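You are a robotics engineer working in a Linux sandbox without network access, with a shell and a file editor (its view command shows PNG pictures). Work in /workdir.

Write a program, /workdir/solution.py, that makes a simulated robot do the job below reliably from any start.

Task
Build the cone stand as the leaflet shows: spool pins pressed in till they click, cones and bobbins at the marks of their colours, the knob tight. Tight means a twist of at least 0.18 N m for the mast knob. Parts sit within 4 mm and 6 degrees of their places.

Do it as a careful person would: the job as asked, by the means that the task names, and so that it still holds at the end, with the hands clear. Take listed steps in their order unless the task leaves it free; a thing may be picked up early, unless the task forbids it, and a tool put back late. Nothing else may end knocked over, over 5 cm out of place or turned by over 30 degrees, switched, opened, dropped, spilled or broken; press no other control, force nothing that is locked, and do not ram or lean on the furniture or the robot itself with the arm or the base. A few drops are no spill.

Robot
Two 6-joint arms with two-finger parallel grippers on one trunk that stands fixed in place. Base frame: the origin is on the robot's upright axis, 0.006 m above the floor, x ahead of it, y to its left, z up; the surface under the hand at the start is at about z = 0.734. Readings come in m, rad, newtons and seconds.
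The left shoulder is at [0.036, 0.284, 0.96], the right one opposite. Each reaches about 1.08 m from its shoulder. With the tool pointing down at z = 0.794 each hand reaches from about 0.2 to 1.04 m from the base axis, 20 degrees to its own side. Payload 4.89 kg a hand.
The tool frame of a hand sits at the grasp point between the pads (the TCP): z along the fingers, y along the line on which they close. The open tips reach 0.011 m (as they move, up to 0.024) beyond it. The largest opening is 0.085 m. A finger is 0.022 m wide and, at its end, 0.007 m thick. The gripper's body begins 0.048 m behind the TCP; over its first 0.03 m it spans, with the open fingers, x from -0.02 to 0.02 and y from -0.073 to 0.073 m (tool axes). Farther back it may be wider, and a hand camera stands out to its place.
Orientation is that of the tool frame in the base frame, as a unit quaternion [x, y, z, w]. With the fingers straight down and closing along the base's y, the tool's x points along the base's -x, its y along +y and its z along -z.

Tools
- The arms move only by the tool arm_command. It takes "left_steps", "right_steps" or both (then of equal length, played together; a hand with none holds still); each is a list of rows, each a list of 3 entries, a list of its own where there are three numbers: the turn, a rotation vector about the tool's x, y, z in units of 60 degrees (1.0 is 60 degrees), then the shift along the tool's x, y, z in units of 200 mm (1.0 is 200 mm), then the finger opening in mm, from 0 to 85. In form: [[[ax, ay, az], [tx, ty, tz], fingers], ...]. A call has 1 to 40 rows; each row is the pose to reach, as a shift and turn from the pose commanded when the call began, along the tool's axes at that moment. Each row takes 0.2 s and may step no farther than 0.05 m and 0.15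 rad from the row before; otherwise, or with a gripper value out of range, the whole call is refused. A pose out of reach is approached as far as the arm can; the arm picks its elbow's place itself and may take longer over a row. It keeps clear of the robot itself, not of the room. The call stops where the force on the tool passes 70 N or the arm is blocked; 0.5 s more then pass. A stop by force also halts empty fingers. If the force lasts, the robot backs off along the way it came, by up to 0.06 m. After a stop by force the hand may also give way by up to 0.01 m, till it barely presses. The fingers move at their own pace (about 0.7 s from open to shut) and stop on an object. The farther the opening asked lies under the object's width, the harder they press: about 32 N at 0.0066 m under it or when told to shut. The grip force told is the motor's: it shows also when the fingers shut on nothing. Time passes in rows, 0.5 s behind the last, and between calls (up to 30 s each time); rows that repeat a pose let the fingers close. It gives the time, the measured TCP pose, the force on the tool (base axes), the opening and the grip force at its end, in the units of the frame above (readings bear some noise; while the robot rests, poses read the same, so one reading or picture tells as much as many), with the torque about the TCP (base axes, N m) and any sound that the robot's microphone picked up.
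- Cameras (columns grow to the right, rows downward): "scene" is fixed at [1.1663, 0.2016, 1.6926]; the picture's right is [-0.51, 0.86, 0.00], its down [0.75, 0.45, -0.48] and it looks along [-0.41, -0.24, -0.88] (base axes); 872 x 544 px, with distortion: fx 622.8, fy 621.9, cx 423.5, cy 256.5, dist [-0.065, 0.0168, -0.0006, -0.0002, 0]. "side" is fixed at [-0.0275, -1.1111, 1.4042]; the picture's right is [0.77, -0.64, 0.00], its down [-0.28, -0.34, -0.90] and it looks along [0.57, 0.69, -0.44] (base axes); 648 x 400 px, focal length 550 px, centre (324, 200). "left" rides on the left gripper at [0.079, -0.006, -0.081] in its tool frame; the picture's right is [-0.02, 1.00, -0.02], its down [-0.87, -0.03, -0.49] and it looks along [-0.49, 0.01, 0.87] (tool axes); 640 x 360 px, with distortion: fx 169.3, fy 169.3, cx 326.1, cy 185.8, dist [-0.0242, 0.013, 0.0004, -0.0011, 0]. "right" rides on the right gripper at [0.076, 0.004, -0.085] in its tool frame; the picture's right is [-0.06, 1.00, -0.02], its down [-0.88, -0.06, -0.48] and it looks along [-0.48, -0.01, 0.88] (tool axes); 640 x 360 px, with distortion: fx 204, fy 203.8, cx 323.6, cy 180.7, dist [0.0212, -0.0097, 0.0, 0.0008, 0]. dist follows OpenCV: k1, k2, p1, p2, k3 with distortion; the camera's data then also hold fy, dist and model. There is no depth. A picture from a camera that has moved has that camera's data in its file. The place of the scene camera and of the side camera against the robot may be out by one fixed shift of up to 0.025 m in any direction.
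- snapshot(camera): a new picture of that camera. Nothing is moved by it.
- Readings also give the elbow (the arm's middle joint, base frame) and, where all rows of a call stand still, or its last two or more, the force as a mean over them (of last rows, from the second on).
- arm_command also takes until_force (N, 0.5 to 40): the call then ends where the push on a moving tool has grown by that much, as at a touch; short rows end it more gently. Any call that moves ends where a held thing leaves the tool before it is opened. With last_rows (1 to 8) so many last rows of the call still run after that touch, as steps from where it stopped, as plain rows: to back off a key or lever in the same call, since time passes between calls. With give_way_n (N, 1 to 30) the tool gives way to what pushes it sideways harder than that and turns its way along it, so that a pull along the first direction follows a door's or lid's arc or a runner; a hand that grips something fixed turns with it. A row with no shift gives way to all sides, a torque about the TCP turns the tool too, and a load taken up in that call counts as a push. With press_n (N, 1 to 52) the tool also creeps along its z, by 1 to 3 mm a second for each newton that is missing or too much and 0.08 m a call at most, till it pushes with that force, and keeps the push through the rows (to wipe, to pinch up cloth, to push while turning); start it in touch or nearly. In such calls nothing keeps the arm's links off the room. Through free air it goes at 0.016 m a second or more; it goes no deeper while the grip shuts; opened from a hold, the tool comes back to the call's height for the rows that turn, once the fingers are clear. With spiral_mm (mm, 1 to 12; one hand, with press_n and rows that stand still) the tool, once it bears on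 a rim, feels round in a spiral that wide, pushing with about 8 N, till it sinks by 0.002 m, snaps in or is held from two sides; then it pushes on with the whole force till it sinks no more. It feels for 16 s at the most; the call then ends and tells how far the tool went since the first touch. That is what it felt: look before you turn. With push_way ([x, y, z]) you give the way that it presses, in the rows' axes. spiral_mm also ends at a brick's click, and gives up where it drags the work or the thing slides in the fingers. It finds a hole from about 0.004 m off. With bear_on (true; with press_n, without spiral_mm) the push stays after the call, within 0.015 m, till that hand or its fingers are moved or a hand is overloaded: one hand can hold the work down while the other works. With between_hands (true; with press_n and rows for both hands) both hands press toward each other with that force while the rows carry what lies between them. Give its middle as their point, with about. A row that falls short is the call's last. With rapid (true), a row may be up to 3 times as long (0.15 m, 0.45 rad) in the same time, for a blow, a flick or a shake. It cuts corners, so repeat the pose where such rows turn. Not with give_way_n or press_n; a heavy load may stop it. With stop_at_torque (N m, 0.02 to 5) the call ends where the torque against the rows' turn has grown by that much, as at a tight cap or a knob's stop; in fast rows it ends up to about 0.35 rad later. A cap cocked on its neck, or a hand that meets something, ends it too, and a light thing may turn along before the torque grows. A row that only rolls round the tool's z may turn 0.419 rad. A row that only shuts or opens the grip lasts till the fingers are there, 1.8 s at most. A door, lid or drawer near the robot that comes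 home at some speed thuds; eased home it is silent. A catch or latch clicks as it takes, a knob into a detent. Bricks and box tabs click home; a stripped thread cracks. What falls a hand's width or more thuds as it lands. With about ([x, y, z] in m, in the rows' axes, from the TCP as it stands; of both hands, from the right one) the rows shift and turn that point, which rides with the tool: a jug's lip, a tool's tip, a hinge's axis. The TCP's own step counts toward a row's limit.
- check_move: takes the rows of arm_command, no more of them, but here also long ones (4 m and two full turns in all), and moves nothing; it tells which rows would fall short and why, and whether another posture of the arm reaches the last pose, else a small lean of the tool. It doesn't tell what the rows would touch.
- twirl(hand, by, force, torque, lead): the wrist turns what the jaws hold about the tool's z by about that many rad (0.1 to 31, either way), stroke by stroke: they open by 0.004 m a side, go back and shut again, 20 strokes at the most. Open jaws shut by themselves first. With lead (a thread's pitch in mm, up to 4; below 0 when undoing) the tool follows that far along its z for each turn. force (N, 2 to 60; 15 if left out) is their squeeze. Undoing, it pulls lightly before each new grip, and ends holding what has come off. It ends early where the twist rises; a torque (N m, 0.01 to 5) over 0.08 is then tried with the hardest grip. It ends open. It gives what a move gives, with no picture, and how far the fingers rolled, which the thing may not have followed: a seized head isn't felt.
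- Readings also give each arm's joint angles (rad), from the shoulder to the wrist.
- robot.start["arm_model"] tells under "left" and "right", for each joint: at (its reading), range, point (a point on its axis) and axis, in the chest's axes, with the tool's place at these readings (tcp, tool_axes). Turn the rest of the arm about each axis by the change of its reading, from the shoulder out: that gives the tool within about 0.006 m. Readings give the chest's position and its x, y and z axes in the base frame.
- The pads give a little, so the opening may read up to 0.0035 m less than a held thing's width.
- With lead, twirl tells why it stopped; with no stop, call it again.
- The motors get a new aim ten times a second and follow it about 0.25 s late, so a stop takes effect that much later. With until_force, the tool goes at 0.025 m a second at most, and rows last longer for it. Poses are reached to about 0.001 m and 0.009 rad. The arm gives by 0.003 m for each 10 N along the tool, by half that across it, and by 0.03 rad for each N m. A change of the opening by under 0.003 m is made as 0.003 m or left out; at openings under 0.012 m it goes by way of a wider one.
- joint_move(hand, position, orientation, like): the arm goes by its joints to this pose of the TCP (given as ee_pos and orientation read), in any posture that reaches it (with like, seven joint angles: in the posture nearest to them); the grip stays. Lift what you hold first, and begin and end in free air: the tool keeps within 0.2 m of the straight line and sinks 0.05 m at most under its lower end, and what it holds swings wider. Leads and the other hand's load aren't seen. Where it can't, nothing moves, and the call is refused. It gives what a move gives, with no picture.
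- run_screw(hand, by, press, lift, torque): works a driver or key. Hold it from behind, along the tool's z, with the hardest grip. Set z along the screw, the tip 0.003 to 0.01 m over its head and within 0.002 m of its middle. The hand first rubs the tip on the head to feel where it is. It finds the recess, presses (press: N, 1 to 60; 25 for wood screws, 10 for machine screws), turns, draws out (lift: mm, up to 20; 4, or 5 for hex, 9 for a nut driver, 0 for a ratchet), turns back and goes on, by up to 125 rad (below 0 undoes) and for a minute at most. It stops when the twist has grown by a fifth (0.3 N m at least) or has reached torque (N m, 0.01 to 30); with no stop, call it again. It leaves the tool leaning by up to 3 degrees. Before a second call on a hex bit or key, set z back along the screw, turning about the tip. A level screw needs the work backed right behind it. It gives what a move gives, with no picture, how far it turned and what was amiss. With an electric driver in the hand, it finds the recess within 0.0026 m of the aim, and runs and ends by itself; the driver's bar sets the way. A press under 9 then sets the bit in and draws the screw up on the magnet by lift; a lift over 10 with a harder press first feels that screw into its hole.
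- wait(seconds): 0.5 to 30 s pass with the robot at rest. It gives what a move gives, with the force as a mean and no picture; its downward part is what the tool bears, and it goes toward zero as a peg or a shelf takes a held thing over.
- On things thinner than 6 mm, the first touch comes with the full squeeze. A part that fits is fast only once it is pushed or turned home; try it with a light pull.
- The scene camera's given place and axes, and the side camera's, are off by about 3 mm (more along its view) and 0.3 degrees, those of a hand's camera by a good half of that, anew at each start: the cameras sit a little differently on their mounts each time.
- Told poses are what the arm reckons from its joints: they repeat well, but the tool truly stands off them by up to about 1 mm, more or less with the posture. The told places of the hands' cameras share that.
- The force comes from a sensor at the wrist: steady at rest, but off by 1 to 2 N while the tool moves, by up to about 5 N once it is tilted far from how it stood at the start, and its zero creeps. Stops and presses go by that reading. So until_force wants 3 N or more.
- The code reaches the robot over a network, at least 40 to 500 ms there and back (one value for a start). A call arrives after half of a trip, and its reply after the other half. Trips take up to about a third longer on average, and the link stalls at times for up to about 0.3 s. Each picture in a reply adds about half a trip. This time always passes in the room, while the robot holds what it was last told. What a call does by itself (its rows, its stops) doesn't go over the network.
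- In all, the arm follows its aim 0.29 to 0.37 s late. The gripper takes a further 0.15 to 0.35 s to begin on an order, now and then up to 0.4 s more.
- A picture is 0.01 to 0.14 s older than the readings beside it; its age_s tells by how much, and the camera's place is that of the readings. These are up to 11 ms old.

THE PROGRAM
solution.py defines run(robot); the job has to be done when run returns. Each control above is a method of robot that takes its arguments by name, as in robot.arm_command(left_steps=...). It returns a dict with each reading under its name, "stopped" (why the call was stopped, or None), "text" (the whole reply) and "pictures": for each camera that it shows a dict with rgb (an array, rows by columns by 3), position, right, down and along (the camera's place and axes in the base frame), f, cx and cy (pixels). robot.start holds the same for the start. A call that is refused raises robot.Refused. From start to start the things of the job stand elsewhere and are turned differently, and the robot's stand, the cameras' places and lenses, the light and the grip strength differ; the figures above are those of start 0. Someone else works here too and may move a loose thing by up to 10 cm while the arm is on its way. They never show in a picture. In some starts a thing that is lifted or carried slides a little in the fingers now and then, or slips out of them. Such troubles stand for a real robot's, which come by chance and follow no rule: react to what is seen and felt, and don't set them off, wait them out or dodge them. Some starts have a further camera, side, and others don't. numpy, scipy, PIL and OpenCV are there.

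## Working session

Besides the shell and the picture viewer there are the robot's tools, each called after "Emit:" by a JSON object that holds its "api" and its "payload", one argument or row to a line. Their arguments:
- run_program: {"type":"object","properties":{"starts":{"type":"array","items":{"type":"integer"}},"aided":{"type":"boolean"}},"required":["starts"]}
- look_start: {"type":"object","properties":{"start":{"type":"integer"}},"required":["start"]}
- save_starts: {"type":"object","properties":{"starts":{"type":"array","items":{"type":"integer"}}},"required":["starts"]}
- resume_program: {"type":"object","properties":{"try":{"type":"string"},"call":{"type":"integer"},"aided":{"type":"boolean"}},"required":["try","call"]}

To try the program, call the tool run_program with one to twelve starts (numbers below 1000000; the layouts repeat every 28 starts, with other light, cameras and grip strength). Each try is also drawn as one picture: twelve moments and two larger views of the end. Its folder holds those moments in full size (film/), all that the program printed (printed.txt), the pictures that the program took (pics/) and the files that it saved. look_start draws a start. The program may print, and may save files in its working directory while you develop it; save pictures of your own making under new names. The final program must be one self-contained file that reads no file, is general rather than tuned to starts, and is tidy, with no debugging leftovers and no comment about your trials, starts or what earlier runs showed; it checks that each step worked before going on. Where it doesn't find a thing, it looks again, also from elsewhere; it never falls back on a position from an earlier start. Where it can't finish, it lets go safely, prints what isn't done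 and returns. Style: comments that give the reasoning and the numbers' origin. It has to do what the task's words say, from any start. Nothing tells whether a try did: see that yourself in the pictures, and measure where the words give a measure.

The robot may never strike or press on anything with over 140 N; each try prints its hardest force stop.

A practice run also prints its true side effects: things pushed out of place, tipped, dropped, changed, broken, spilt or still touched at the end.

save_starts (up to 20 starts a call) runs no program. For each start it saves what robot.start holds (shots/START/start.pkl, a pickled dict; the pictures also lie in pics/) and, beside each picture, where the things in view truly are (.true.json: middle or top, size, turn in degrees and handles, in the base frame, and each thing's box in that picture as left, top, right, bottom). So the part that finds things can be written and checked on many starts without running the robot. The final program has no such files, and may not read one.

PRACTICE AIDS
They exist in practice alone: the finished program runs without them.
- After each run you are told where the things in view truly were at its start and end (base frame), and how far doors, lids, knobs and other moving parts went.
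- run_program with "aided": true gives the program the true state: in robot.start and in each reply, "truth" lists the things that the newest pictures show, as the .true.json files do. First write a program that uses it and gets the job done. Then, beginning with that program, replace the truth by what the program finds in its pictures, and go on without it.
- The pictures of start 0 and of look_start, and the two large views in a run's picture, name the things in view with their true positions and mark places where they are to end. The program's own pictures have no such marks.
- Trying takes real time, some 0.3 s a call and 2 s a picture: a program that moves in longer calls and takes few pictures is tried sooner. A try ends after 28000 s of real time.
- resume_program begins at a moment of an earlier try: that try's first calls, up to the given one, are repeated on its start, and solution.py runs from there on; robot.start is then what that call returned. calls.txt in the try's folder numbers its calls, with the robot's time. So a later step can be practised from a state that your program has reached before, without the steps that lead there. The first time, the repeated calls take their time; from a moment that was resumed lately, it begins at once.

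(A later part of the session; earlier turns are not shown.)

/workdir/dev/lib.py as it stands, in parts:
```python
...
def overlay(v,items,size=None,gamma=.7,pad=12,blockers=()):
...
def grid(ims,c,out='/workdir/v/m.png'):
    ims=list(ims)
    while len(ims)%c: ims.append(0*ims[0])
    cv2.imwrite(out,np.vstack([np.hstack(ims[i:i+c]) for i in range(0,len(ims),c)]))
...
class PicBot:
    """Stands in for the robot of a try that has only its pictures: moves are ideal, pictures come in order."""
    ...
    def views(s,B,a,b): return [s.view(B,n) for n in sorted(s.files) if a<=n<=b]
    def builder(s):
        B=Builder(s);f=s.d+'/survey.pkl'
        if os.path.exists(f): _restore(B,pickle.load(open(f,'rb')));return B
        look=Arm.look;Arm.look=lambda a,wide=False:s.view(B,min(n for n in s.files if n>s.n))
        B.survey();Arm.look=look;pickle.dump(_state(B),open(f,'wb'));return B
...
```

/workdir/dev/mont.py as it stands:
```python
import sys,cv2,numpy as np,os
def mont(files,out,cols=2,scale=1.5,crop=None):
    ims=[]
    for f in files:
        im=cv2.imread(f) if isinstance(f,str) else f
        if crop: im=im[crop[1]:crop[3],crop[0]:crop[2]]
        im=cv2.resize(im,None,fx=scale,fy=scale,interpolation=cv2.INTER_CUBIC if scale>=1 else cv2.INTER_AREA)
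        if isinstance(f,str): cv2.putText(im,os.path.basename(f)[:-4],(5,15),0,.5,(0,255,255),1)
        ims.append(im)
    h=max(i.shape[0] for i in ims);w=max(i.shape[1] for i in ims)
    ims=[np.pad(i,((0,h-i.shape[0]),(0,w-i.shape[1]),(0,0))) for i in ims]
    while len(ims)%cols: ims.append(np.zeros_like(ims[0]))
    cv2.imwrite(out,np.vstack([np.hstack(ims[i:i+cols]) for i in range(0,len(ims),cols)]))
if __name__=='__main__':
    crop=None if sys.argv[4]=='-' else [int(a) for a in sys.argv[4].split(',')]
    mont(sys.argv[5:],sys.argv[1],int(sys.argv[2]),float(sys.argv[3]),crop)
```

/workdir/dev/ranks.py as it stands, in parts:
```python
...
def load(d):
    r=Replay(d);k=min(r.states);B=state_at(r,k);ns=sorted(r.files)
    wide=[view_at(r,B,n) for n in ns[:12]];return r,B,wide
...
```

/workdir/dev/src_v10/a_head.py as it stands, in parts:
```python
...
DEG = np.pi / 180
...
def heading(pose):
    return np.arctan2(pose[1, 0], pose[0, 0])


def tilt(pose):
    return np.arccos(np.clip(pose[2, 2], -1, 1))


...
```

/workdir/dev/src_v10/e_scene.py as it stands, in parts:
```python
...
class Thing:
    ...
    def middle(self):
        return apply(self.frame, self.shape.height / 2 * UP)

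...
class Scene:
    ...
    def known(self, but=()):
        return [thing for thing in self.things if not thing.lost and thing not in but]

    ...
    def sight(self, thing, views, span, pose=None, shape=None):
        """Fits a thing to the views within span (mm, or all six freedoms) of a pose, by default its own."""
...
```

Emit:
{"api": "run_program", "payload": {
  "starts": [227,229,230,231,232,233,234,235,236,237]
}}

```text
start 227: the program ran to its end; ended at 1342 s after 578 calls; force stops 0; side effects: none; picture: runs/031_start227/film.png
truly, at the start (base frame, m): cone stand foot middle [0.867, 0.028, 0.771], turned -91.0 degrees; cone holder middle [0.74, 0.035, 0.766], turned 28.0 degrees; thread cone middle [0.642, 0.23, 0.799], turned -173.0 degrees; cone holder middle [1.077, -0.271, 0.766], turned 173.0 degrees; thread cone middle [0.847, 0.305, 0.799], turned -8.0 degrees; cone holder middle [0.716, -0.313, 0.766], turned 107.0 degrees; thread cone middle [0.917, 0.234, 0.799], turned -88.0 degrees; cone holder middle [0.652, -0.22, 0.766], turned -128.0 degrees; thread cone middle [0.728, 0.176, 0.799], turned -167.0 degrees; wound bobbin middle [0.686, 0.12, 0.754], turned -155.0 degrees; wound bobbin middle [0.63, -0.025, 0.754], turned 176.0 degrees; guide mast middle [0.908, -0.336, 0.85], turned 129.0 degrees; thread guide bar middle [0.68, 0.452, 0.762], turned 40.0 degrees; spool pin middle [0.801, -0.204, 0.792], turned 65.0 degrees; spool pin middle [0.827, -0.236, 0.792], turned -31.0 degrees; spool pin middle [0.852, -0.268, 0.792], turned 103.0 degrees
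truly, at the end (base frame, m): cone stand foot middle [0.864, -0.013, 0.771], turned -105.0 degrees; cone holder middle [0.871, 0.025, 0.797], turned -15.0 degrees; thread cone middle [0.892, 0.102, 0.834], turned -67.0 degrees; cone holder middle [0.831, -0.127, 0.797], turned 173.0 degrees; thread cone middle [0.87, 0.025, 0.834], turned 98.0 degrees; cone holder middle [0.851, -0.05, 0.797], turned 138.0 degrees; thread cone middle [0.851, -0.05, 0.834], turned -162.0 degrees; cone holder middle [0.892, 0.102, 0.797], turned -156.0 degrees; thread cone middle [0.83, -0.127, 0.834], turned -152.0 degrees; wound bobbin middle [0.83, 0.077, 0.769], turned -78.0 degrees; wound bobbin middle [0.79, -0.076, 0.769], turned 146.0 degrees; guide mast middle [0.916, -0.027, 0.859], turned 74.0 degrees; thread guide bar middle [0.916, -0.027, 0.936], turned -107.0 degrees; spool pin middle [0.851, -0.05, 0.801], turned 116.0 degrees; spool pin middle [0.892, 0.102, 0.801], turned 65.0 degrees; spool pin middle [0.872, 0.026, 0.801], turned 154.0 degrees
Setback: the purple bobbin is not where it was
Setback: the purple bobbin is not where it was
The cone stand is built.

start 229: the program ran to its end; ended at 1272 s after 513 calls; force stops 0; side effects: none; picture: runs/031_start229/film.png
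truly, at the start (base frame, m): cone stand foot middle [0.831, -0.01, 0.764], turned -108.0 degrees; cone holder middle [0.683, -0.166, 0.759], turned -79.0 degrees; thread cone middle [0.77, 0.2, 0.791], turned 150.0 degrees; cone holder middle [0.991, -0.264, 0.759], turned -22.0 degrees; thread cone middle [0.898, 0.273, 0.791], turned -81.0 degrees; cone holder middle [0.979, -0.095, 0.759], turned -114.0 degrees; thread cone middle [0.672, 0.259, 0.791], turned -79.0 degrees; cone holder middle [0.712, -0.304, 0.759], turned 128.0 degrees; thread cone middle [0.827, 0.281, 0.791], turned -72.0 degrees; wound bobbin middle [0.703, 0.002, 0.748], turned 53.0 degrees; wound bobbin middle [0.701, 0.046, 0.748], turned 16.0 degrees; guide mast middle [0.794, -0.376, 0.839], turned 38.0 degrees; thread guide bar middle [0.905, 0.436, 0.75], turned -16.0 degrees; spool pin middle [0.92, -0.277, 0.783], turned 153.0 degrees; spool pin middle [0.89, -0.301, 0.783], turned -121.0 degrees; spool pin middle [0.86, -0.324, 0.783], turned -128.0 degrees
truly, at the end (base frame, m): cone stand foot middle [0.831, -0.01, 0.764], turned -108.0 degrees; cone holder middle [0.841, 0.026, 0.788], turned -22.0 degrees; thread cone middle [0.865, 0.097, 0.823], turned -168.0 degrees; cone holder middle [0.794, -0.116, 0.788], turned -25.0 degrees; thread cone middle [0.841, 0.026, 0.823], turned -94.0 degrees; cone holder middle [0.817, -0.045, 0.788], turned -86.0 degrees; thread cone middle [0.817, -0.046, 0.823], turned 23.0 degrees; cone holder middle [0.865, 0.097, 0.788], turned -5.0 degrees; thread cone middle [0.794, -0.116, 0.823], turned 30.0 degrees; wound bobbin middle [0.805, 0.077, 0.762], turned 50.0 degrees; wound bobbin middle [0.758, -0.065, 0.762], turned 43.0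 degrees; guide mast middle [0.88, -0.026, 0.847], turned -109.0 degrees; thread guide bar middle [0.88, -0.026, 0.921], turned 70.0 degrees; spool pin middle [0.794, -0.116, 0.792], turned 169.0 degrees; spool pin middle [0.865, 0.098, 0.792], turned -86.0 degrees; spool pin middle [0.817, -0.045, 0.792], turned -110.0 degrees
Setback: the holder slipped out of the fingers
Setback: the bar is not where it was
The cone stand is built.

start 230: the program ran to its end; ended at 1123 s after 452 calls; force stops 0; side effects: none; picture: runs/031_start230/film.png
truly, at the start (base frame, m): cone stand foot middle [0.82, -0.218, 0.764], turned -102.0 degrees; cone holder middle [0.666, -0.197, 0.759], turned 15.0 degrees; thread cone middle [0.874, 0.067, 0.793], turned -147.0 degrees; cone holder middle [0.768, -0.604, 0.759], turned 85.0 degrees; thread cone middle [0.672, -0.027, 0.793], turned 157.0 degrees; cone holder middle [0.866, -0.45, 0.759], turned -120.0 degrees; thread cone middle [0.668, 0.065, 0.793], turned 69.0 degrees; cone holder middle [1.03, -0.552, 0.759], turned -155.0 degrees; thread cone middle [0.764, 0.101, 0.793], turned -75.0 degrees; wound bobbin middle [0.609, -0.015, 0.747], turned 82.0 degrees; wound bobbin middle [0.599, -0.065, 0.747], turned -2.0 degrees; guide mast middle [0.947, -0.562, 0.844], turned 80.0 degrees; thread guide bar middle [0.88, 0.298, 0.747], turned 161.0 degrees; spool pin middle [0.976, -0.391, 0.785], turned -179.0 degrees; spool pin middle [0.969, -0.432, 0.785], turned 130.0 degrees; spool pin middle [0.962, -0.473, 0.785], turned 92.0 degrees
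truly, at the end (base frame, m): cone stand foot middle [0.82, -0.218, 0.764], turned -102.0 degrees; cone holder middle [0.809, -0.257, 0.79], turned 33.0 degrees; thread cone middle [0.844, -0.099, 0.828], turned 81.0 degrees; cone holder middle [0.791, -0.336, 0.79], turned 133.0 degrees; thread cone middle [0.827, -0.178, 0.828], turned 176.0 degrees; cone holder middle [0.826, -0.178, 0.79], turned -74.0 degrees; thread cone middle [0.809, -0.257, 0.828], turned 73.0 degrees; cone holder middle [0.844, -0.099, 0.79], turned 101.0 degrees; thread cone middle [0.791, -0.336, 0.828], turned -102.0 degrees; wound bobbin middle [0.782, -0.127, 0.761], turned 85.0 degrees; wound bobbin middle [0.748, -0.284, 0.761], turned -14.0 degrees; guide mast middle [0.874, -0.23, 0.853], turned 77.0 degrees; thread guide bar middle [0.874, -0.23, 0.932], turned -104.0 degrees; spool pin middle [0.843, -0.099, 0.794], turned -166.0 degrees; spool pin middle [0.826, -0.178, 0.794], turned -113.0 degrees; spool pin middle [0.792, -0.336, 0.794], turned 105.0 degrees
Setback: the holder is not where it was
The cone stand is built.

start 231: the program ran to its end; ended at 1403 s after 509 calls; force stops 0; side effects: none; picture: runs/031_start231/film.png
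truly, at the start (base frame, m): cone stand foot middle [0.811, 0.034, 0.752], turned -91.0 degrees; cone holder middle [0.679, 0.222, 0.748], turned -35.0 degrees; thread cone middle [0.624, 0.333, 0.778], turned 21.0 degrees; cone holder middle [0.707, -0.151, 0.748], turned 129.0 degrees; thread cone middle [0.704, 0.314, 0.778], turned -1.0 degrees; cone holder middle [0.783, -0.203, 0.748], turned -48.0 degrees; thread cone middle [0.812, 0.342, 0.778], turned -51.0 degrees; cone holder middle [0.714, -0.281, 0.748], turned 95.0 degrees; thread cone middle [0.906, 0.305, 0.778], turned -87.0 degrees; wound bobbin middle [0.58, 0.212, 0.737], turned -146.0 degrees; wound bobbin middle [0.652, 0.075, 0.737], turned 26.0 degrees; guide mast middle [0.996, -0.341, 0.824], turned 132.0 degrees; thread guide bar middle [0.81, 0.454, 0.745], turned 175.0 degrees; spool pin middle [0.892, -0.226, 0.771], turned -11.0 degrees; spool pin middle [0.917, -0.253, 0.771], turned 139.0 degrees; spool pin middle [0.942, -0.281, 0.771], turned -8.0 degrees
truly, at the end (base frame, m): cone stand foot middle [0.811, 0.034, 0.752], turned -91.0 degrees; cone holder middle [0.81, 0.07, 0.776], turned -126.0 degrees; thread cone middle [0.812, 0.144, 0.81], turned 5.0 degrees; cone holder middle [0.811, 0.143, 0.776], turned 113.0 degrees; thread cone middle [0.81, 0.071, 0.81], turned -62.0 degrees; cone holder middle [0.808, -0.003, 0.776], turned 11.0 degrees; thread cone middle [0.808, -0.002, 0.81], turned -112.0 degrees; cone holder middle [0.807, -0.075, 0.776], turned 139.0 degrees; thread cone middle [0.807, -0.075, 0.81], turned -163.0 degrees; wound bobbin middle [0.762, 0.108, 0.75], turned -162.0 degrees; wound bobbin middle [0.758, -0.037, 0.75], turned 7.0 degrees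; guide mast middle [0.861, 0.032, 0.833], turned 87.0 degrees; thread guide bar middle [0.861, 0.032, 0.904], turned -96.0 degrees; spool pin middle [0.812, 0.143, 0.779], turned 65.0 degrees; spool pin middle [0.808, -0.003, 0.779], turned -38.0 degrees; spool pin middle [0.806, -0.075, 0.779], turned 54.0 degrees
Setback: the purple bobbin is not where it was
Setback: the green cone slipped out of the fingers
The cone stand is built.

start 232: the program ran to its end; ended at 1342 s after 560 calls; force stops 0; side effects: none; picture: runs/031_start232/film.png
truly, at the start (base frame, m): cone stand foot middle [0.876, -0.181, 0.756], turned -100.0 degrees; cone holder middle [0.666, -0.275, 0.751], turned 128.0 degrees; thread cone middle [0.704, 0.147, 0.784], turned 60.0 degrees; cone holder middle [0.706, -0.432, 0.751], turned -80.0 degrees; thread cone middle [0.96, 0.049, 0.784], turned -103.0 degrees; cone holder middle [1.018, -0.162, 0.751], turned 173.0 degrees; thread cone middle [0.823, 0.147, 0.784], turned 70.0 degrees; cone holder middle [0.952, -0.399, 0.751], turned -72.0 degrees; thread cone middle [0.835, 0.03, 0.784], turned -96.0 degrees; wound bobbin middle [0.68, -0.011, 0.74], turned -72.0 degrees; wound bobbin middle [0.783, -0.116, 0.74], turned -30.0 degrees; guide mast middle [0.805, -0.591, 0.834], turned 83.0 degrees; thread guide bar middle [0.767, -0.021, 0.74], turned 85.0 degrees; spool pin middle [0.825, -0.425, 0.777], turned -165.0 degrees; spool pin middle [0.82, -0.465, 0.777], turned 5.0 degrees; spool pin middle [0.815, -0.504, 0.777], turned -76.0 degrees
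truly, at the end (base frame, m): cone stand foot middle [0.876, -0.181, 0.756], turned -100.0 degrees; cone holder middle [0.895, -0.065, 0.782], turned 162.0 degrees; thread cone middle [0.895, -0.064, 0.818], turned -139.0 degrees; cone holder middle [0.853, -0.297, 0.782], turned -31.0 degrees; thread cone middle [0.881, -0.142, 0.818], turned -38.0 degrees; cone holder middle [0.881, -0.142, 0.782], turned -121.0 degrees; thread cone middle [0.866, -0.219, 0.818], turned 131.0 degrees; cone holder middle [0.866, -0.219, 0.782], turned -38.0 degrees; thread cone middle [0.853, -0.296, 0.818], turned -61.0 degrees; wound bobbin middle [0.837, -0.094, 0.754], turned -82.0 degrees; wound bobbin middle [0.808, -0.248, 0.754], turned -26.0 degrees; guide mast middle [0.929, -0.191, 0.843], turned 78.0 degrees; thread guide bar middle [0.929, -0.191, 0.92], turned -100.0 degrees; spool pin middle [0.895, -0.065, 0.786], turned -48.0 degrees; spool pin middle [0.853, -0.296, 0.786], turned -74.0 degrees; spool pin middle [0.881, -0.142, 0.786], turned 26.0 degrees
Setback: the red cone slipped out of the fingers
Setback: the cradle is not where it was
Setback: the yellow cone is not to be seen in its seat
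Setback: the knob is not where it was
The cone stand is built.

start 233: the program ran to its end; ended at 1232 s after 491 calls; force stops 0; side effects: none; picture: runs/031_start233/film.png
truly, at the start (base frame, m): cone stand foot middle [0.84, -0.053, 0.766], turned -100.0 degrees; cone holder middle [0.811, -0.327, 0.762], turned 94.0 degrees; thread cone middle [0.821, 0.199, 0.795], turned 79.0 degrees; cone holder middle [0.742, -0.427, 0.762], turned -100.0 degrees; thread cone middle [1.018, 0.196, 0.795], turned 163.0 degrees; cone holder middle [0.703, -0.538, 0.762], turned 119.0 degrees; thread cone middle [0.917, 0.176, 0.795], turned -106.0 degrees; cone holder middle [0.668, -0.219, 0.762], turned -145.0 degrees; thread cone middle [0.638, 0.135, 0.795], turned 73.0 degrees; wound bobbin middle [0.602, 0.088, 0.75], turned 168.0 degrees; wound bobbin middle [0.686, 0.026, 0.75], turned 12.0 degrees; guide mast middle [0.93, -0.5, 0.845], turned 97.0 degrees; thread guide bar middle [0.846, 0.362, 0.75], turned -20.0 degrees; spool pin middle [0.91, -0.333, 0.787], turned 108.0 degrees; spool pin middle [0.915, -0.373, 0.787], turned -61.0 degrees; spool pin middle [0.92, -0.413, 0.787], turned 86.0 degrees
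truly, at the end (base frame, m): cone stand foot middle [0.84, -0.053, 0.766], turned -100.0 degrees; cone holder middle [0.845, -0.014, 0.792], turned 130.0 degrees; thread cone middle [0.858, 0.063, 0.829], turned 69.0 degrees; cone holder middle [0.817, -0.169, 0.792], turned -51.0 degrees; thread cone middle [0.845, -0.014, 0.829], turned 79.0 degrees; cone holder middle [0.831, -0.091, 0.792], turned 170.0 degrees; thread cone middle [0.831, -0.091, 0.829], turned -176.0 degrees; cone holder middle [0.858, 0.063, 0.792], turned -94.0 degrees; thread cone middle [0.816, -0.168, 0.829], turned 93.0 degrees; wound bobbin middle [0.8, 0.034, 0.764], turned -81.0 degrees; wound bobbin middle [0.772, -0.121, 0.764], turned 2.0 degrees; guide mast middle [0.893, -0.063, 0.854], turned 78.0 degrees; thread guide bar middle [0.893, -0.063, 0.931], turned -103.0 degrees; spool pin middle [0.844, -0.014, 0.796], turned -149.0 degrees; spool pin middle [0.83, -0.092, 0.796], turned -138.0 degrees; spool pin middle [0.858, 0.063, 0.796], turned 173.0 degrees
Setback: the knob is not where it was
The cone stand is built.

start 234: the program ran to its end; ended at 1040 s after 430 calls; force stops 0; side effects: none; picture: runs/031_start234/film.png
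truly, at the start (base frame, m): cone stand foot middle [0.817, -0.07, 0.763], turned -103.0 degrees; cone holder middle [0.682, -0.278, 0.759], turned -134.0 degrees; thread cone middle [0.958, 0.123, 0.791], turned 138.0 degrees; cone holder middle [0.633, -0.385, 0.759], turned 133.0 degrees; thread cone middle [0.636, 0.243, 0.791], turned -30.0 degrees; cone holder middle [0.921, -0.223, 0.759], turned -12.0 degrees; thread cone middle [0.834, 0.177, 0.791], turned -121.0 degrees; cone holder middle [0.795, -0.336, 0.759], turned 16.0 degrees; thread cone middle [0.736, 0.245, 0.791], turned -34.0 degrees; wound bobbin middle [0.572, 0.011, 0.747], turned 35.0 degrees; wound bobbin middle [0.667, 0.077, 0.747], turned 15.0 degrees; guide mast middle [0.867, -0.465, 0.841], turned 58.0 degrees; thread guide bar middle [0.907, 0.324, 0.754], turned 172.0 degrees; spool pin middle [0.955, -0.323, 0.783], turned 55.0 degrees; spool pin middle [0.934, -0.357, 0.783], turned -65.0 degrees; spool pin middle [0.913, -0.391, 0.783], turned -162.0 degrees
truly, at the end (base frame, m): cone stand foot middle [0.817, -0.07, 0.763], turned -103.0 degrees; cone holder middle [0.842, 0.044, 0.789], turned -104.0 degrees; thread cone middle [0.843, 0.044, 0.825], turned 140.0 degrees; cone holder middle [0.824, -0.031, 0.789], turned 178.0 degrees; thread cone middle [0.824, -0.031, 0.825], turned -28.0 degrees; cone holder middle [0.806, -0.108, 0.789], turned 20.0 degrees; thread cone middle [0.806, -0.108, 0.825], turned -13.0 degrees; cone holder middle [0.788, -0.183, 0.789], turned 48.0 degrees; thread cone middle [0.788, -0.182, 0.825], turned 134.0 degrees; wound bobbin middle [0.783, 0.018, 0.761], turned 21.0 degrees; wound bobbin middle [0.747, -0.134, 0.761], turned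 2.0 degrees; guide mast middle [0.869, -0.083, 0.85], turned 76.0 degrees; thread guide bar middle [0.869, -0.083, 0.926], turned 74.0 degrees; spool pin middle [0.842, 0.044, 0.793], turned 74.0 degrees; spool pin middle [0.788, -0.183, 0.793], turned -31.0 degrees; spool pin middle [0.806, -0.108, 0.793], turned -24.0 degrees
The cone stand is built.

start 235: the program ran to its end; ended at 1167 s after 470 calls; force stops 0; side effects: none; picture: runs/031_start235/film.png
truly, at the start (base frame, m): cone stand foot middle [0.848, -0.207, 0.76], turned -83.0 degrees; cone holder middle [0.686, -0.38, 0.756], turned 76.0 degrees; thread cone middle [0.895, 0.043, 0.789], turned -3.0 degrees; cone holder middle [0.725, -0.543, 0.756], turned 35.0 degrees; thread cone middle [0.617, -0.048, 0.789], turned -97.0 degrees; cone holder middle [1.002, -0.507, 0.756], turned 155.0 degrees; thread cone middle [0.659, 0.126, 0.789], turned -137.0 degrees; cone holder middle [0.713, -0.683, 0.756], turned 168.0 degrees; thread cone middle [0.779, 0.143, 0.789], turned -82.0 degrees; wound bobbin middle [0.596, -0.397, 0.744], turned 64.0 degrees; wound bobbin middle [0.794, -0.007, 0.744], turned -28.0 degrees; guide mast middle [0.881, -0.582, 0.839], turned 97.0 degrees; thread guide bar middle [0.98, 0.221, 0.744], turned 136.0 degrees; spool pin middle [0.854, -0.408, 0.781], turned 152.0 degrees; spool pin middle [0.864, -0.447, 0.781], turned -141.0 degrees; spool pin middle [0.875, -0.486, 0.781], turned -159.0 degrees
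truly, at the end (base frame, m): cone stand foot middle [0.848, -0.207, 0.76], turned -83.0 degrees; cone holder middle [0.83, -0.091, 0.786], turned 144.0 degrees; thread cone middle [0.83, -0.091, 0.823], turned -10.0 degrees; cone holder middle [0.85, -0.245, 0.786], turned 12.0 degrees; thread cone middle [0.841, -0.169, 0.823], turned -59.0 degrees; cone holder middle [0.86, -0.324, 0.786], turned -65.0 degrees; thread cone middle [0.85, -0.245, 0.823], turned 137.0 degrees; cone holder middle [0.841, -0.169, 0.786], turned -108.0 degrees; thread cone middle [0.86, -0.323, 0.823], turned -164.0 degrees; wound bobbin middle [0.784, -0.136, 0.758], turned 55.0 degrees; wound bobbin middle [0.804, -0.292, 0.758], turned -44.0 degrees; guide mast middle [0.902, -0.2, 0.848], turned 96.0 degrees; thread guide bar middle [0.902, -0.2, 0.925], turned -87.0 degrees; spool pin middle [0.831, -0.09, 0.79], turned 54.0 degrees; spool pin middle [0.86, -0.324, 0.79], turned 106.0 degrees; spool pin middle [0.851, -0.246, 0.79], turned -77.0 degrees
Setback: the pink bobbin slipped out of the fingers
The cone stand is built.

start 236: the program ran to its end; ended at 3444 s after 1127 calls; force stops 0; side effects: none; picture: runs/031_start236/film.png
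truly, at the start (base frame, m): cone stand foot middle [0.824, -0.247, 0.769], turned -103.0 degrees; cone holder middle [0.63, -0.333, 0.765], turned 170.0 degrees; thread cone middle [0.82, 0.089, 0.796], turned -113.0 degrees; cone holder middle [0.931, -0.668, 0.765], turned 153.0 degrees; thread cone middle [0.688, -0.124, 0.796], turned -2.0 degrees; cone holder middle [0.952, -0.449, 0.765], turned 101.0 degrees; thread cone middle [0.97, -0.036, 0.796], turned -1.0 degrees; cone holder middle [0.676, -0.665, 0.765], turned -86.0 degrees; thread cone middle [0.68, 0.041, 0.796], turned -124.0 degrees; wound bobbin middle [0.628, -0.081, 0.754], turned -67.0 degrees; wound bobbin middle [0.67, -0.302, 0.754], turned 59.0 degrees; guide mast middle [0.721, -0.553, 0.843], turned 48.0 degrees; thread guide bar middle [0.776, 0.215, 0.766], turned 4.0 degrees; spool pin middle [0.844, -0.448, 0.789], turned -31.0 degrees; spool pin middle [0.818, -0.475, 0.789], turned 1.0 degrees; spool pin middle [0.792, -0.502, 0.789], turned 120.0 degrees
truly, at the end (base frame, m): cone stand foot middle [0.875, -0.229, 0.769], turned -60.0 degrees; cone holder middle [0.929, -0.326, 0.794], turned -142.0 degrees; thread cone middle [0.82, 0.089, 0.796], turned -113.0 degrees; cone holder middle [0.931, -0.668, 0.765], turned 153.0 degrees; thread cone middle [0.688, -0.124, 0.796], turned -2.0 degrees; cone holder middle [0.892, -0.262, 0.794], turned -172.0 degrees; thread cone middle [0.97, -0.036, 0.796], turned -1.0 degrees; cone holder middle [0.676, -0.665, 0.765], turned -86.0 degrees; thread cone middle [0.68, 0.041, 0.796], turned -124.0 degrees; wound bobbin middle [0.794, -0.191, 0.768], turned 111.0 degrees; wound bobbin middle [0.868, -0.318, 0.768], turned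 75.0 degrees; guide mast middle [0.719, -0.556, 0.843], turned 48.0 degrees; thread guide bar middle [0.776, 0.215, 0.766], turned 4.0 degrees; spool pin middle [0.929, -0.326, 0.797], turned -32.0 degrees; spool pin middle [0.892, -0.262, 0.797], turned 16.0 degrees; spool pin middle [0.818, -0.134, 0.798], turned 132.0 degrees
Setback: the leaflet is not where it was
Setback: the fingers shut to 0 mm on the pin, not to 7
Setback: no hand can get at the next holder or its place
Setback: no hand can get at the next holder or its place
Setback: the holder is not where it was
Setback: no hand can get at the next holder or its place
Setback: the rack is not where it was
Setback: the foot is not where it was
Setback: the holder slipped out of the fingers
Setback: the holder has moved
Setback: the holder has moved
Setback: no hand can get at the next holder or its place
Setback: the holder is not where it was
Setback: the holder is not to be seen
Setback: no hand can get at the next holder or its place
Setback: the holder is not where it was
Setback: the holder is not to be seen
Setback: no hand can get at the next holder or its place
Setback: the holder is not where it was
Setback: the holder is not to be seen
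Stopped: Setback('the holder is not to be seen')
Not done: mast not placed, red cone not placed, yellow cone not placed, green cone not placed, blue cone not placed, bar not placed, holder not placed, holder not placed, knob not placed, no last check

start 237: the program ran to its end; ended at 1327 s after 480 calls; force stops 0; side effects: none; picture: runs/031_start237/film.png
truly, at the start (base frame, m): cone stand foot middle [0.815, -0.145, 0.755], turned -89.0 degrees; cone holder middle [0.708, -0.334, 0.75], turned 12.0 degrees; thread cone middle [0.912, 0.09, 0.785], turned -164.0 degrees; cone holder middle [0.983, -0.601, 0.75], turned 35.0 degrees; thread cone middle [0.668, 0.068, 0.785], turned -91.0 degrees; cone holder middle [0.623, -0.426, 0.75], turned 149.0 degrees; thread cone middle [0.752, 0.151, 0.785], turned -85.0 degrees; cone holder middle [0.898, -0.496, 0.75], turned 54.0 degrees; thread cone middle [0.805, 0.074, 0.785], turned 106.0 degrees; wound bobbin middle [0.683, -0.082, 0.738], turned 56.0 degrees; wound bobbin middle [0.618, -0.19, 0.738], turned 154.0 degrees; guide mast middle [0.818, -0.575, 0.839], turned 106.0 degrees; thread guide bar middle [0.934, 0.291, 0.747], turned -149.0 degrees; spool pin middle [0.769, -0.403, 0.777], turned -161.0 degrees; spool pin middle [0.781, -0.444, 0.777], turned 29.0 degrees; spool pin middle [0.793, -0.485, 0.777], turned 91.0 degrees
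truly, at the end (base frame, m): cone stand foot middle [0.815, -0.145, 0.755], turned -89.0 degrees; cone holder middle [0.812, -0.187, 0.782], turned 58.0 degrees; thread cone middle [0.811, -0.019, 0.822], turned 168.0 degrees; cone holder middle [0.811, -0.02, 0.782], turned 126.0 degrees; thread cone middle [0.811, -0.104, 0.822], turned -60.0 degrees; cone holder middle [0.813, -0.271, 0.782], turned -165.0 degrees; thread cone middle [0.812, -0.187, 0.822], turned -84.0 degrees; cone holder middle [0.811, -0.104, 0.782], turned 116.0 degrees; thread cone middle [0.813, -0.27, 0.822], turned 122.0 degrees; wound bobbin middle [0.755, -0.063, 0.753], turned 57.0 degrees; wound bobbin middle [0.757, -0.229, 0.753], turned 141.0 degrees; guide mast middle [0.872, -0.145, 0.848], turned 89.0 degrees; thread guide bar middle [0.872, -0.145, 0.93], turned 88.0 degrees; spool pin middle [0.812, -0.104, 0.787], turned -132.0 degrees; spool pin middle [0.811, -0.02, 0.787], turned 119.0 degrees; spool pin middle [0.812, -0.187, 0.787], turned 166.0 degrees
Setback: the holder is not where it was
Setback: the holder is not where it was
Setback: the cradle is not where it was
The cone stand is built.
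```

```bash
cd /workdir; ls runs/031_start236/pics/*.png | xargs -n1 basename | sort -n | sed 's/_left.png/L/;s/_right.png/R/' | head -230 | tr '\n' ' '; ls runs/031_start236/film
```

```text
000L 000R 000_scene.png 000_side.png 004L 006L 009L 011L 014L 016L 020R 023R 025R 028R 030R 033R 039L 042L 044L 047L 049L 056R 059R 061R 064R 066R 073L 078R 080R 083R 087R 092R 098R 102R 109R 113R 116R 124R 126R 129R 132R 137R 158R 160R 166R 186R 188R 194R 202R 205R 210R 218R 222R 227R 231R 234R 239R 243R 248R 250R 252R 256L 260R 262R 264R 266R 268R 270R 274R 276R 278R 282L 285R 287R 290R 292R 294R 296R 299L 301L 303L 306L 308L 310L 313R 315R 317R 319R 321R 323R 327R 329R 331R 334L 338R 340R 342R 344R 346R 349R 352R 354R 357R 360L 363R 365R 367R 369R 371R 373R 377L 379L 381L 383L 385L 387L 390R 392R 394R 396R 398R 400R 404L 407L 409L 411L 413L 415L 417L 419L 421L 423L 426R 430L 432L 434L 436L 438L 440L 443R 445R 447R 449R 451R 453R 457R 459R 461R 464L 467R 469R 471R 473R 475R 477R 480R 482R 484R 488L 490L 492L 495R 497R 499R 501R 503R 507R 509R 512R 514R 521R 524R 528R 530R 532R 535L 537L 540L 542L 544L 546L 549R 551R 553R 555R 557R 559R 561R 563R 565R 569L 571L 574R 577R 579R 581R 583R 586L 588L 590L 592L 594L 596L 599R 601R 603R 605R 607R 609R 613L 615L 617L 619L 621L 623L 626R 628R 630R 632R 634R 636R 638R 640R 642R 646L 648L 651R 653R 656R 658R 00_0s.png
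01_76s.png
02_170s.png
03_281s.png
04_444s.png
05_749s.png
06_1055s.png
07_1440s.png
08_1803s.png
09_2246s.png
10_2820s.png
11_3444s.png
```

Emit:
{"api": "save_starts", "payload": {
  "starts": [236,232]
}}

```text
shots/236: start.pkl, pics/000_scene.true.json, pics/000_right.true.json, pics/000_left.true.json, pics/000_side.true.json
shots/232: start.pkl, pics/000_scene.true.json, pics/000_right.true.json, pics/000_left.true.json, pics/000_side.true.json
```

View /workdir/runs/031_start236/film.png

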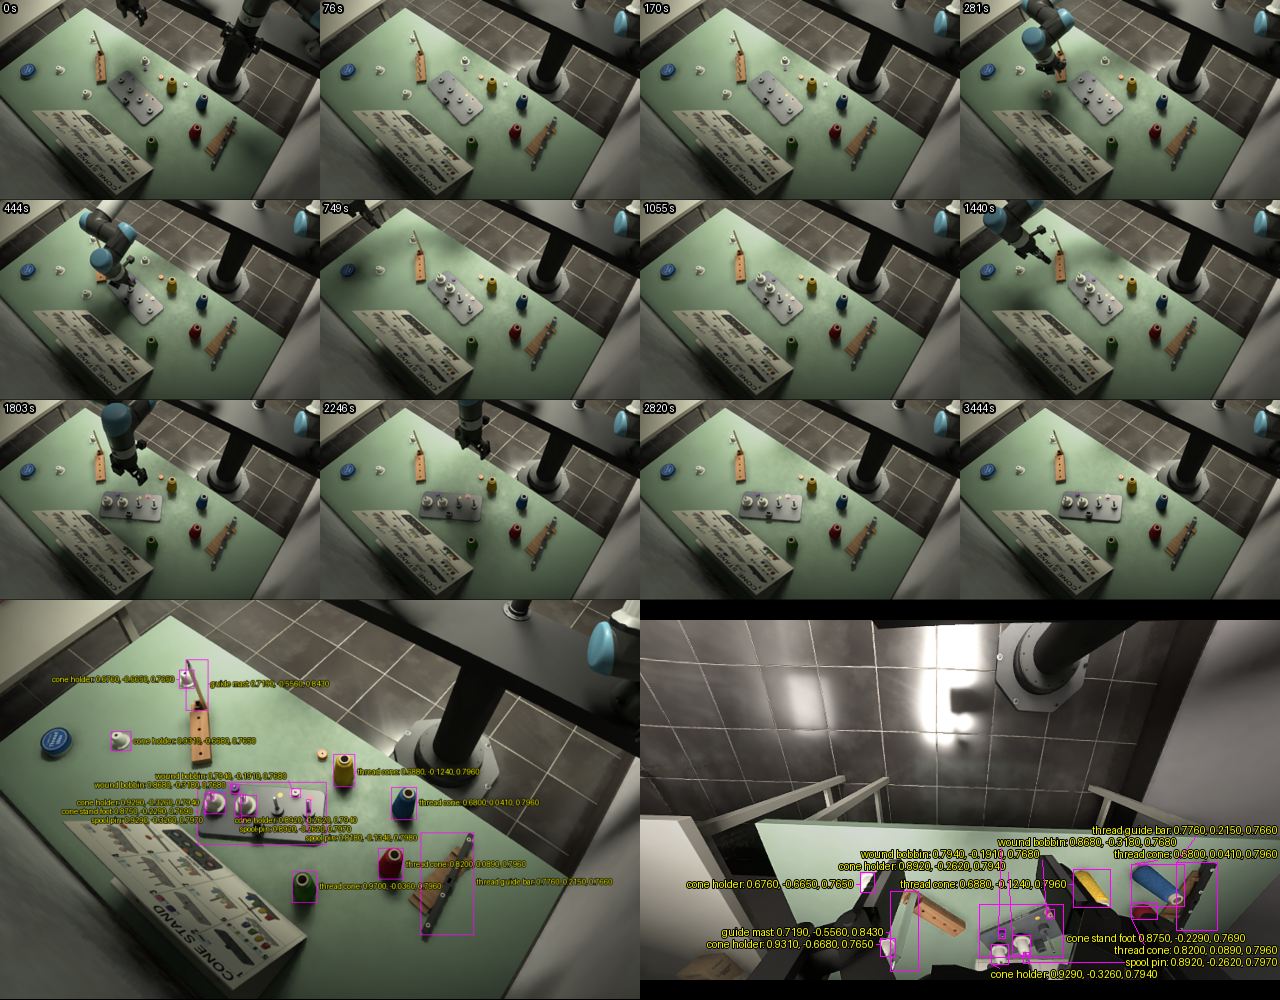

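```bash
cd /workdir && export OMP_NUM_THREADS=1; cat > /tmp/a.py <<'E'
import warnings;warnings.simplefilter('ignore')
exec(open('/workdir/dev/lib.py').read())
r=PicBot('031_start236');B=r.builder();S=B.scene;S.earlier_views=V=r.views(B,1,33)
for t in S.things: print(t,'LOST' if t.lost else (t.middle.round(),round(heading(t.frame)/DEG),round(tilt(t.frame)/DEG),round(S.sight(t,V,.7).merit,2),round(S.sight(t,V,.7).share,1)))
print(S.fence,B.planner.ground)
grid([overlay(v,[(t.shape,t.frame) for t in S.known() if len(t.shape.lines)],(640,360)) for v in V[6:]],3)
E
python /tmp/a.py
```

```text
foot (array([ 825., -247.,  769.]), -103, 0, np.float64(0.7), 7.7)
leaflet (array([ 533., -551.,  878.]), -4, 0, np.float64(0.6), 3.8)
rack (array([ 807., -488.,  762.]), 46, 0, np.float64(0.59), 2.4)
mast (array([ 803., -530.,  764.]), 46, 96, np.float64(0.38), 1.7)
pin (array([ 784., -512.,  788.]), 46, 0, np.float64(0.13), 2.7)
pin (array([ 811., -485.,  788.]), 46, 0, np.float64(0.17), 3.5)
pin (array([ 837., -457.,  788.]), 46, 0, np.float64(0.22), 3.7)
pin (array([ 863., -430.,  788.]), 46, 0, np.float64(0.16), 4.1)
red cone (array([821.,  90., 795.]), 0, 0, np.float64(0.88), 8.3)
yellow cone (array([ 689., -124.,  795.]), 0, 0, np.float64(0.91), 8.0)
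green cone (array([972., -35., 795.]), 0, 0, np.float64(0.82), 7.7)
blue cone (array([680.,  41., 795.]), 0, 0, np.float64(0.9), 8.0)
carton LOST
bar (array([776., 216., 765.]), 4, 2, np.float64(0.69), 7.6)
cradle (array([772., 201., 755.]), -10, 0, np.float64(0.66), 6.2)
holder (array([ 631., -333.,  765.]), 0, 0, np.float64(0.87), 4.1)
holder (array([ 932., -669.,  765.]), 0, 0, np.float64(0.82), 3.8)
holder (array([ 953., -449.,  765.]), -1, 0, np.float64(0.79), 5.2)
holder (array([1029., -793.,  765.]), 180, 180, np.float64(0.42), 3.0)
knob (array([ 664., -204.,  755.]), -1, 0, np.float64(0.9), 6.1)
purple bobbin (array([ 671., -302.,  754.]), 0, 0, np.float64(0.88), 5.0)
pink bobbin (array([629., -81., 754.]), 0, 0, np.float64(0.79), 8.1)
640.0 [[ 628.96 -792.97]
 [1028.85  215.66]]
```

View /workdir/v/m.png

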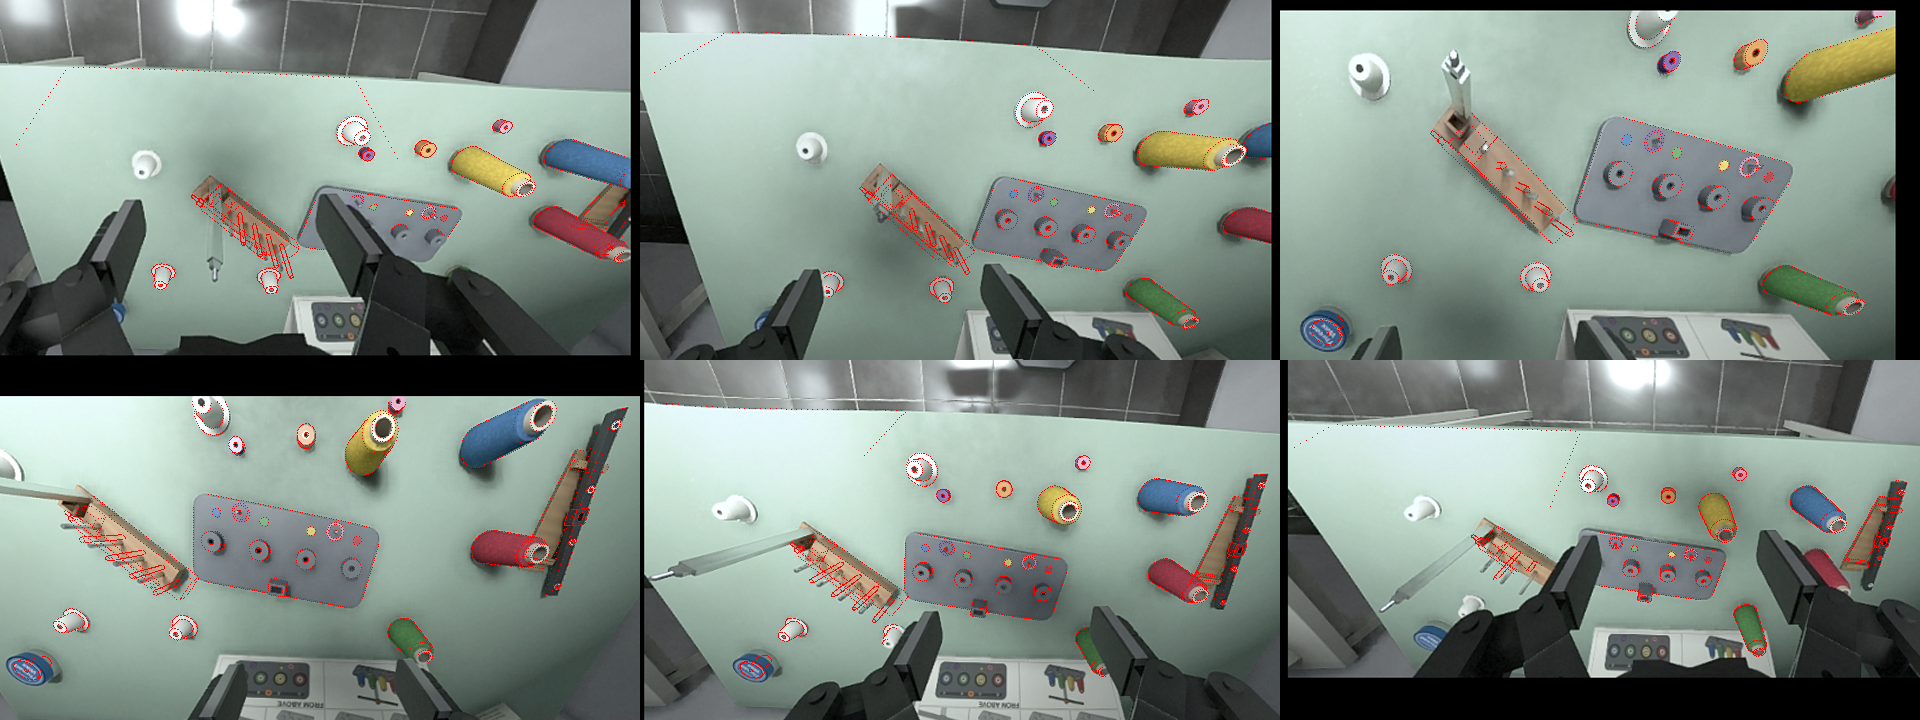

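```bash
cd /workdir; sed -n 78,88p dev/src/b_shapes.py; sed -n 200,223p dev/src/b_shapes.py; sed -n 255,325p dev/src/c_vision.py; grep -n "^def likeness" -A22 dev/src/c_vision.py | cut -d- -f2-; nproc; free -g | head -2
```

```text
        low, high = oblong(half_x, half_y, bottom, at), oblong(half_x, half_y, top, at)
        for start, end in zip(low, high):
            self.line(start, end)
        return self.loop(low).loop(high).body(low, high)

    def mark(self, *points, tone=0.0, paint=0.0):
        """Spots that are light (tone over 0) or dark, or that bear the thing's colour (paint over 0) or don't."""
        points = np.vstack(points) * self.scale
        self.spots = np.vstack([self.spots, np.c_[points, np.tile((tone, paint), (len(points), 1)) / len(points)]])
        return self

def leaflet_shape():
    """An A3 sheet (420 x 297) that leans back by 30 degrees on a strut; its lower part is in view."""
    leaflet = Shape(1, 8).body([(x, y, z) for x, z in ((0, 0), (0, 2), (148, 259), (220, 0)) for y in (-210, 210)])
    return leaflet.line((0, -210, 2), (0, 210, 2)).line((0, -210, 2), (74, -210, 130.5)).line((0, 210, 2), (74, 210, 130.5))


def carton_shape():
    """The carton is only to be avoided: room for it on any face, round the middle of its colour."""
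    carton = Shape().body(circle(90, 0, count=12), circle(90, 140, count=12))
    return carton.mark(*[circle(radius, z, count=8) for radius in (10, 25) for z in (25, 50)], paint=1)


@lru_cache(maxsize=None)
def shapes_of(kind, scale):
    """The shapes in which a kind of thing may show on the table."""
    if kind == "cradle":
        return [cradle_shape(scale, False), cradle_shape(scale, True)]
    makers = {"foot": foot_shape, "bar": bar_shape, "pin": pin_shape, "holder": holder_shape, "cone": cone_shape,
              "mast": mast_shape, "rack": rack_shape,
              "bobbin": lambda s: wheel_shape(s, 10.5, 12), "knob": lambda s: wheel_shape(s, 13.3, 14.5),
              "leaflet": lambda s: leaflet_shape(), "carton": lambda s: carton_shape()}
    return [makers[kind](scale)]


class Sweep:
    """Looks for shapes all over an area of the table, in many views at once.

    The views' edges are cast onto level planes and averaged there, so that only what truly lies at
    a plane's height stays sharp. A shape's edges are then correlated with the planes that they lie in.
    """

    CELL = 2.0
    LAYER = 4.0

    def __init__(self, views):
        self.sources, self.earlier = [], None
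        for view in views:
            terms = np.dstack([packed(view.grain_in_space()), view.tint, packed(view.clear_of_hand)])
            self.sources.append((view, [part * view.clear_of_hand[..., None] for part in np.split(terms, (3, 6), 2)]))

    def since(self, views):
        """The same sweep without the edges that these earlier views show as well."""
        sweep = copy.copy(self)
        sweep.earlier = Sweep(views) if views else None
        return sweep

    def plane(self, grid, z, colour, coarse):
        """A level plane's six edge terms, its tone and how well it shows the colour."""
        points = np.dstack([grid, np.full(grid.shape[:2], z)])
        total = 0
        for view, images in self.sources:
            pixels = cv2.resize(view.project(points).astype(np.float32), None, fx=2, fy=2)
            total = total + cv2.merge([cv2.remap(image, pixels, None, cv2.INTER_NEAREST) for image in images])
        total = cv2.resize(total, None, fx=1 / coarse, fy=1 / coarse) / np.float32(100)
        mean = total[..., :9] / (total[..., 9:] + 0.5)
        mean[..., 7] = painted(mean[..., 6:], colour)
        terms = np.moveaxis(mean[..., :8], -1, 0)
        if self.earlier:
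            terms[:6] -= self.earlier.plane(grid, z, colour, coarse)[:6]
        return terms

    def candidates(self, area, shape, colour, rest, yaws, count):
        """The likeliest frames in an area (low and high corner) for a shape that lies as the frame rest does."""
        counts = [fft.next_fast_len(int(span / self.CELL / 2) + 1) for span in area[1] - area[0]]
        # Projecting every second cell is enough; the pixels in between are interpolated.
        grid = area[0] + self.CELL * (2 * np.dstack(np.meshgrid(*map(np.arange, counts), indexing="ij")) + 0.5)
        eye = apply(inv(rest), rest[:3, 3] + (-50, -50, 1000))
        lines = shape.edges(eye)
        spots = shape.spots[~hidden(shape.spots[:, :3], eye, shape.solids if len(lines) else [], -0.3)]
        points = apply(rest, np.vstack([lines[:, :3], spots[:, :3]]))
        turns = np.array([frame(turn=yaw * UP)[:3, :3].T for yaw in yaws])
        terms = np.zeros((len(yaws), len(points), 8))
        terms[:, :len(lines), :6] = squares(lines[:, 3:] @ rest[:3, :3].T @ turns) / max(len(lines), 1)
        terms[:, len(lines):, 6:] = 0.5 * spots[:, 3:] / (abs(spots[:, 3:]).sum() + 1e-9)
        coarse = 1 if len(yaws) <= 12 else 2
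        cell, size = self.CELL * coarse, tuple(2 * np.array(counts) // coarse)
        cells = np.round(-(points @ turns)[..., :2] / cell).astype(int) % size
        layers = np.round(points[:, 2] / self.LAYER)
        spectra = [0] * len(yaws)
        for layer in np.unique(layers):
            rows = layers == layer
            plane = self.plane(grid, points[rows, 2].mean(), colour, coarse)
            for term in np.flatnonzero(abs(terms[:, rows]).max((0, 1)) > 1e-4):
                seen = fft.rfft2(plane[term])
                for index in range(len(yaws)):
                    kernel = np.zeros(size, np.float32)
                    np.add.at(kernel, tuple(cells[index, rows].T), terms[index, rows, term])
                    spectra[index] = spectra[index] + fft.rfft2(kernel) * seen
        merits = np.array([fft.irfft2(spectra.pop(0), size) for _ in yaws])
        peaks = np.argwhere(merits == ndimage.maximum_filter(merits, (len(yaws) // 3 + 1, 5, 5), mode="wrap"))
        peaks = peaks[np.argsort(-merits[tuple(peaks.T)])[:count]]
        first = area[0] + (cell - self.CELL) / 2
        return [frame((*(first + cell * peak[1:]), 0), yaws[peak[0]] * UP) @ rest for peak in peaks]


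125:def likeness(shape, pose, colour, views, blockers=()):
    """How well the pictures show the shape's light, dark and coloured spots: 0 by chance, 1 at best.

    Light and dark tell nothing on a shaded side. Without a spot to go by, the value neither passes nor fails the shape.
    """
    points = apply(pose, shape.spots[:, :3])
    shown, counts = np.zeros((len(points), 2)), np.zeros(len(points))
    for view in views:
        seen = view.sees(points, blockers) & ((shape.spots[:, 3] == 0) | (abs(pose[2, 2]) > 0.3))
        if len(shape.lines):
            seen &= ~hidden(shape.spots[:, :3], apply(inv(pose), view.eye), shape.solids, -0.3)
        if seen.any():
            tint = sample(view.tint, view.project(points[None, seen]))[0]
            shown[seen] += np.c_[tint[:, 0], painted(tint, colour)]
            counts += seen
    return (shown * shape.spots[:, 3:]).sum() / (counts @ abs(shape.spots[:, 3:]).sum(1)) if counts.any() else 0.25


def squares(vectors):
    """Six terms whose dot product for two vectors is the square of theirs."""
    x, y, z = np.moveaxis(vectors, -1, 0)
    return np.stack([x * x, y * y, z * z, 2 ** 0.5 * x * y, 2 ** 0.5 * x * z, 2 ** 0.5 * y * z], -1)

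2
               total        used        free      shared  buff/cache   available
Mem:               3           0           3           0           0           3
```

```bash
cd /workdir && ls shots | sort -n | tr '\n' ' '; echo; ls runs/*/rec.pkl | wc -l; ls runs/*/rec.pkl | cut -d/ -f2 | cut -d_ -f1 | uniq -c | tr '\n' ' '; python - <<'E'
import json,glob
for d in ['024_start201','024_start202','031_start236']:
    p=json.load(open(f'/workdir/runs/{d}/pics/000_left.json'));print({k:v for k,v in p.items() if k not in('dist',)})
E
```

```text
0 1 2 3 4 5 6 7 8 9 10 11 12 13 14 15 16 17 18 19 20 21 22 23 24 25 26 27 220 227 232 236 
114
      3 007       2 008       4 010       8 011       4 012       8 013      10 014      10 015      10 016       8 017      10 018      10 019      10 020       1 021       5 022      10 023       1 030 {'position': [0.5231, 0.4197, 1.145], 'right': [-0.0726, 0.9958, -0.0547], 'down': [0.9068, 0.0888, 0.4121], 'along': [0.4152, -0.0197, -0.9095], 'f': 247.8, 'cx': 314.2, 'cy': 186.5, 'fy': 248.1, 'model': 'radial', 'age_s': 0.031}
{'position': [0.5262, 0.2017, 1.1245], 'right': [0.0458, 0.9989, 0.0016], 'down': [0.9244, -0.043, 0.379], 'along': [0.3787, -0.0159, -0.9254], 'f': 159.7, 'cx': 309.3, 'cy': 184.9, 'fy': 159.2, 'model': 'radial', 'age_s': 0.073}
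{'position': [0.4806, 0.0671, 1.1471], 'right': [-0.0394, 0.9992, 0.0097], 'down': [0.8983, 0.0311, 0.4383], 'along': [0.4377, 0.026, -0.8988], 'f': 200.8, 'cx': 306.5, 'cy': 187.0, 'fy': 200.5, 'model': 'radial', 'age_s': 0.098}
```

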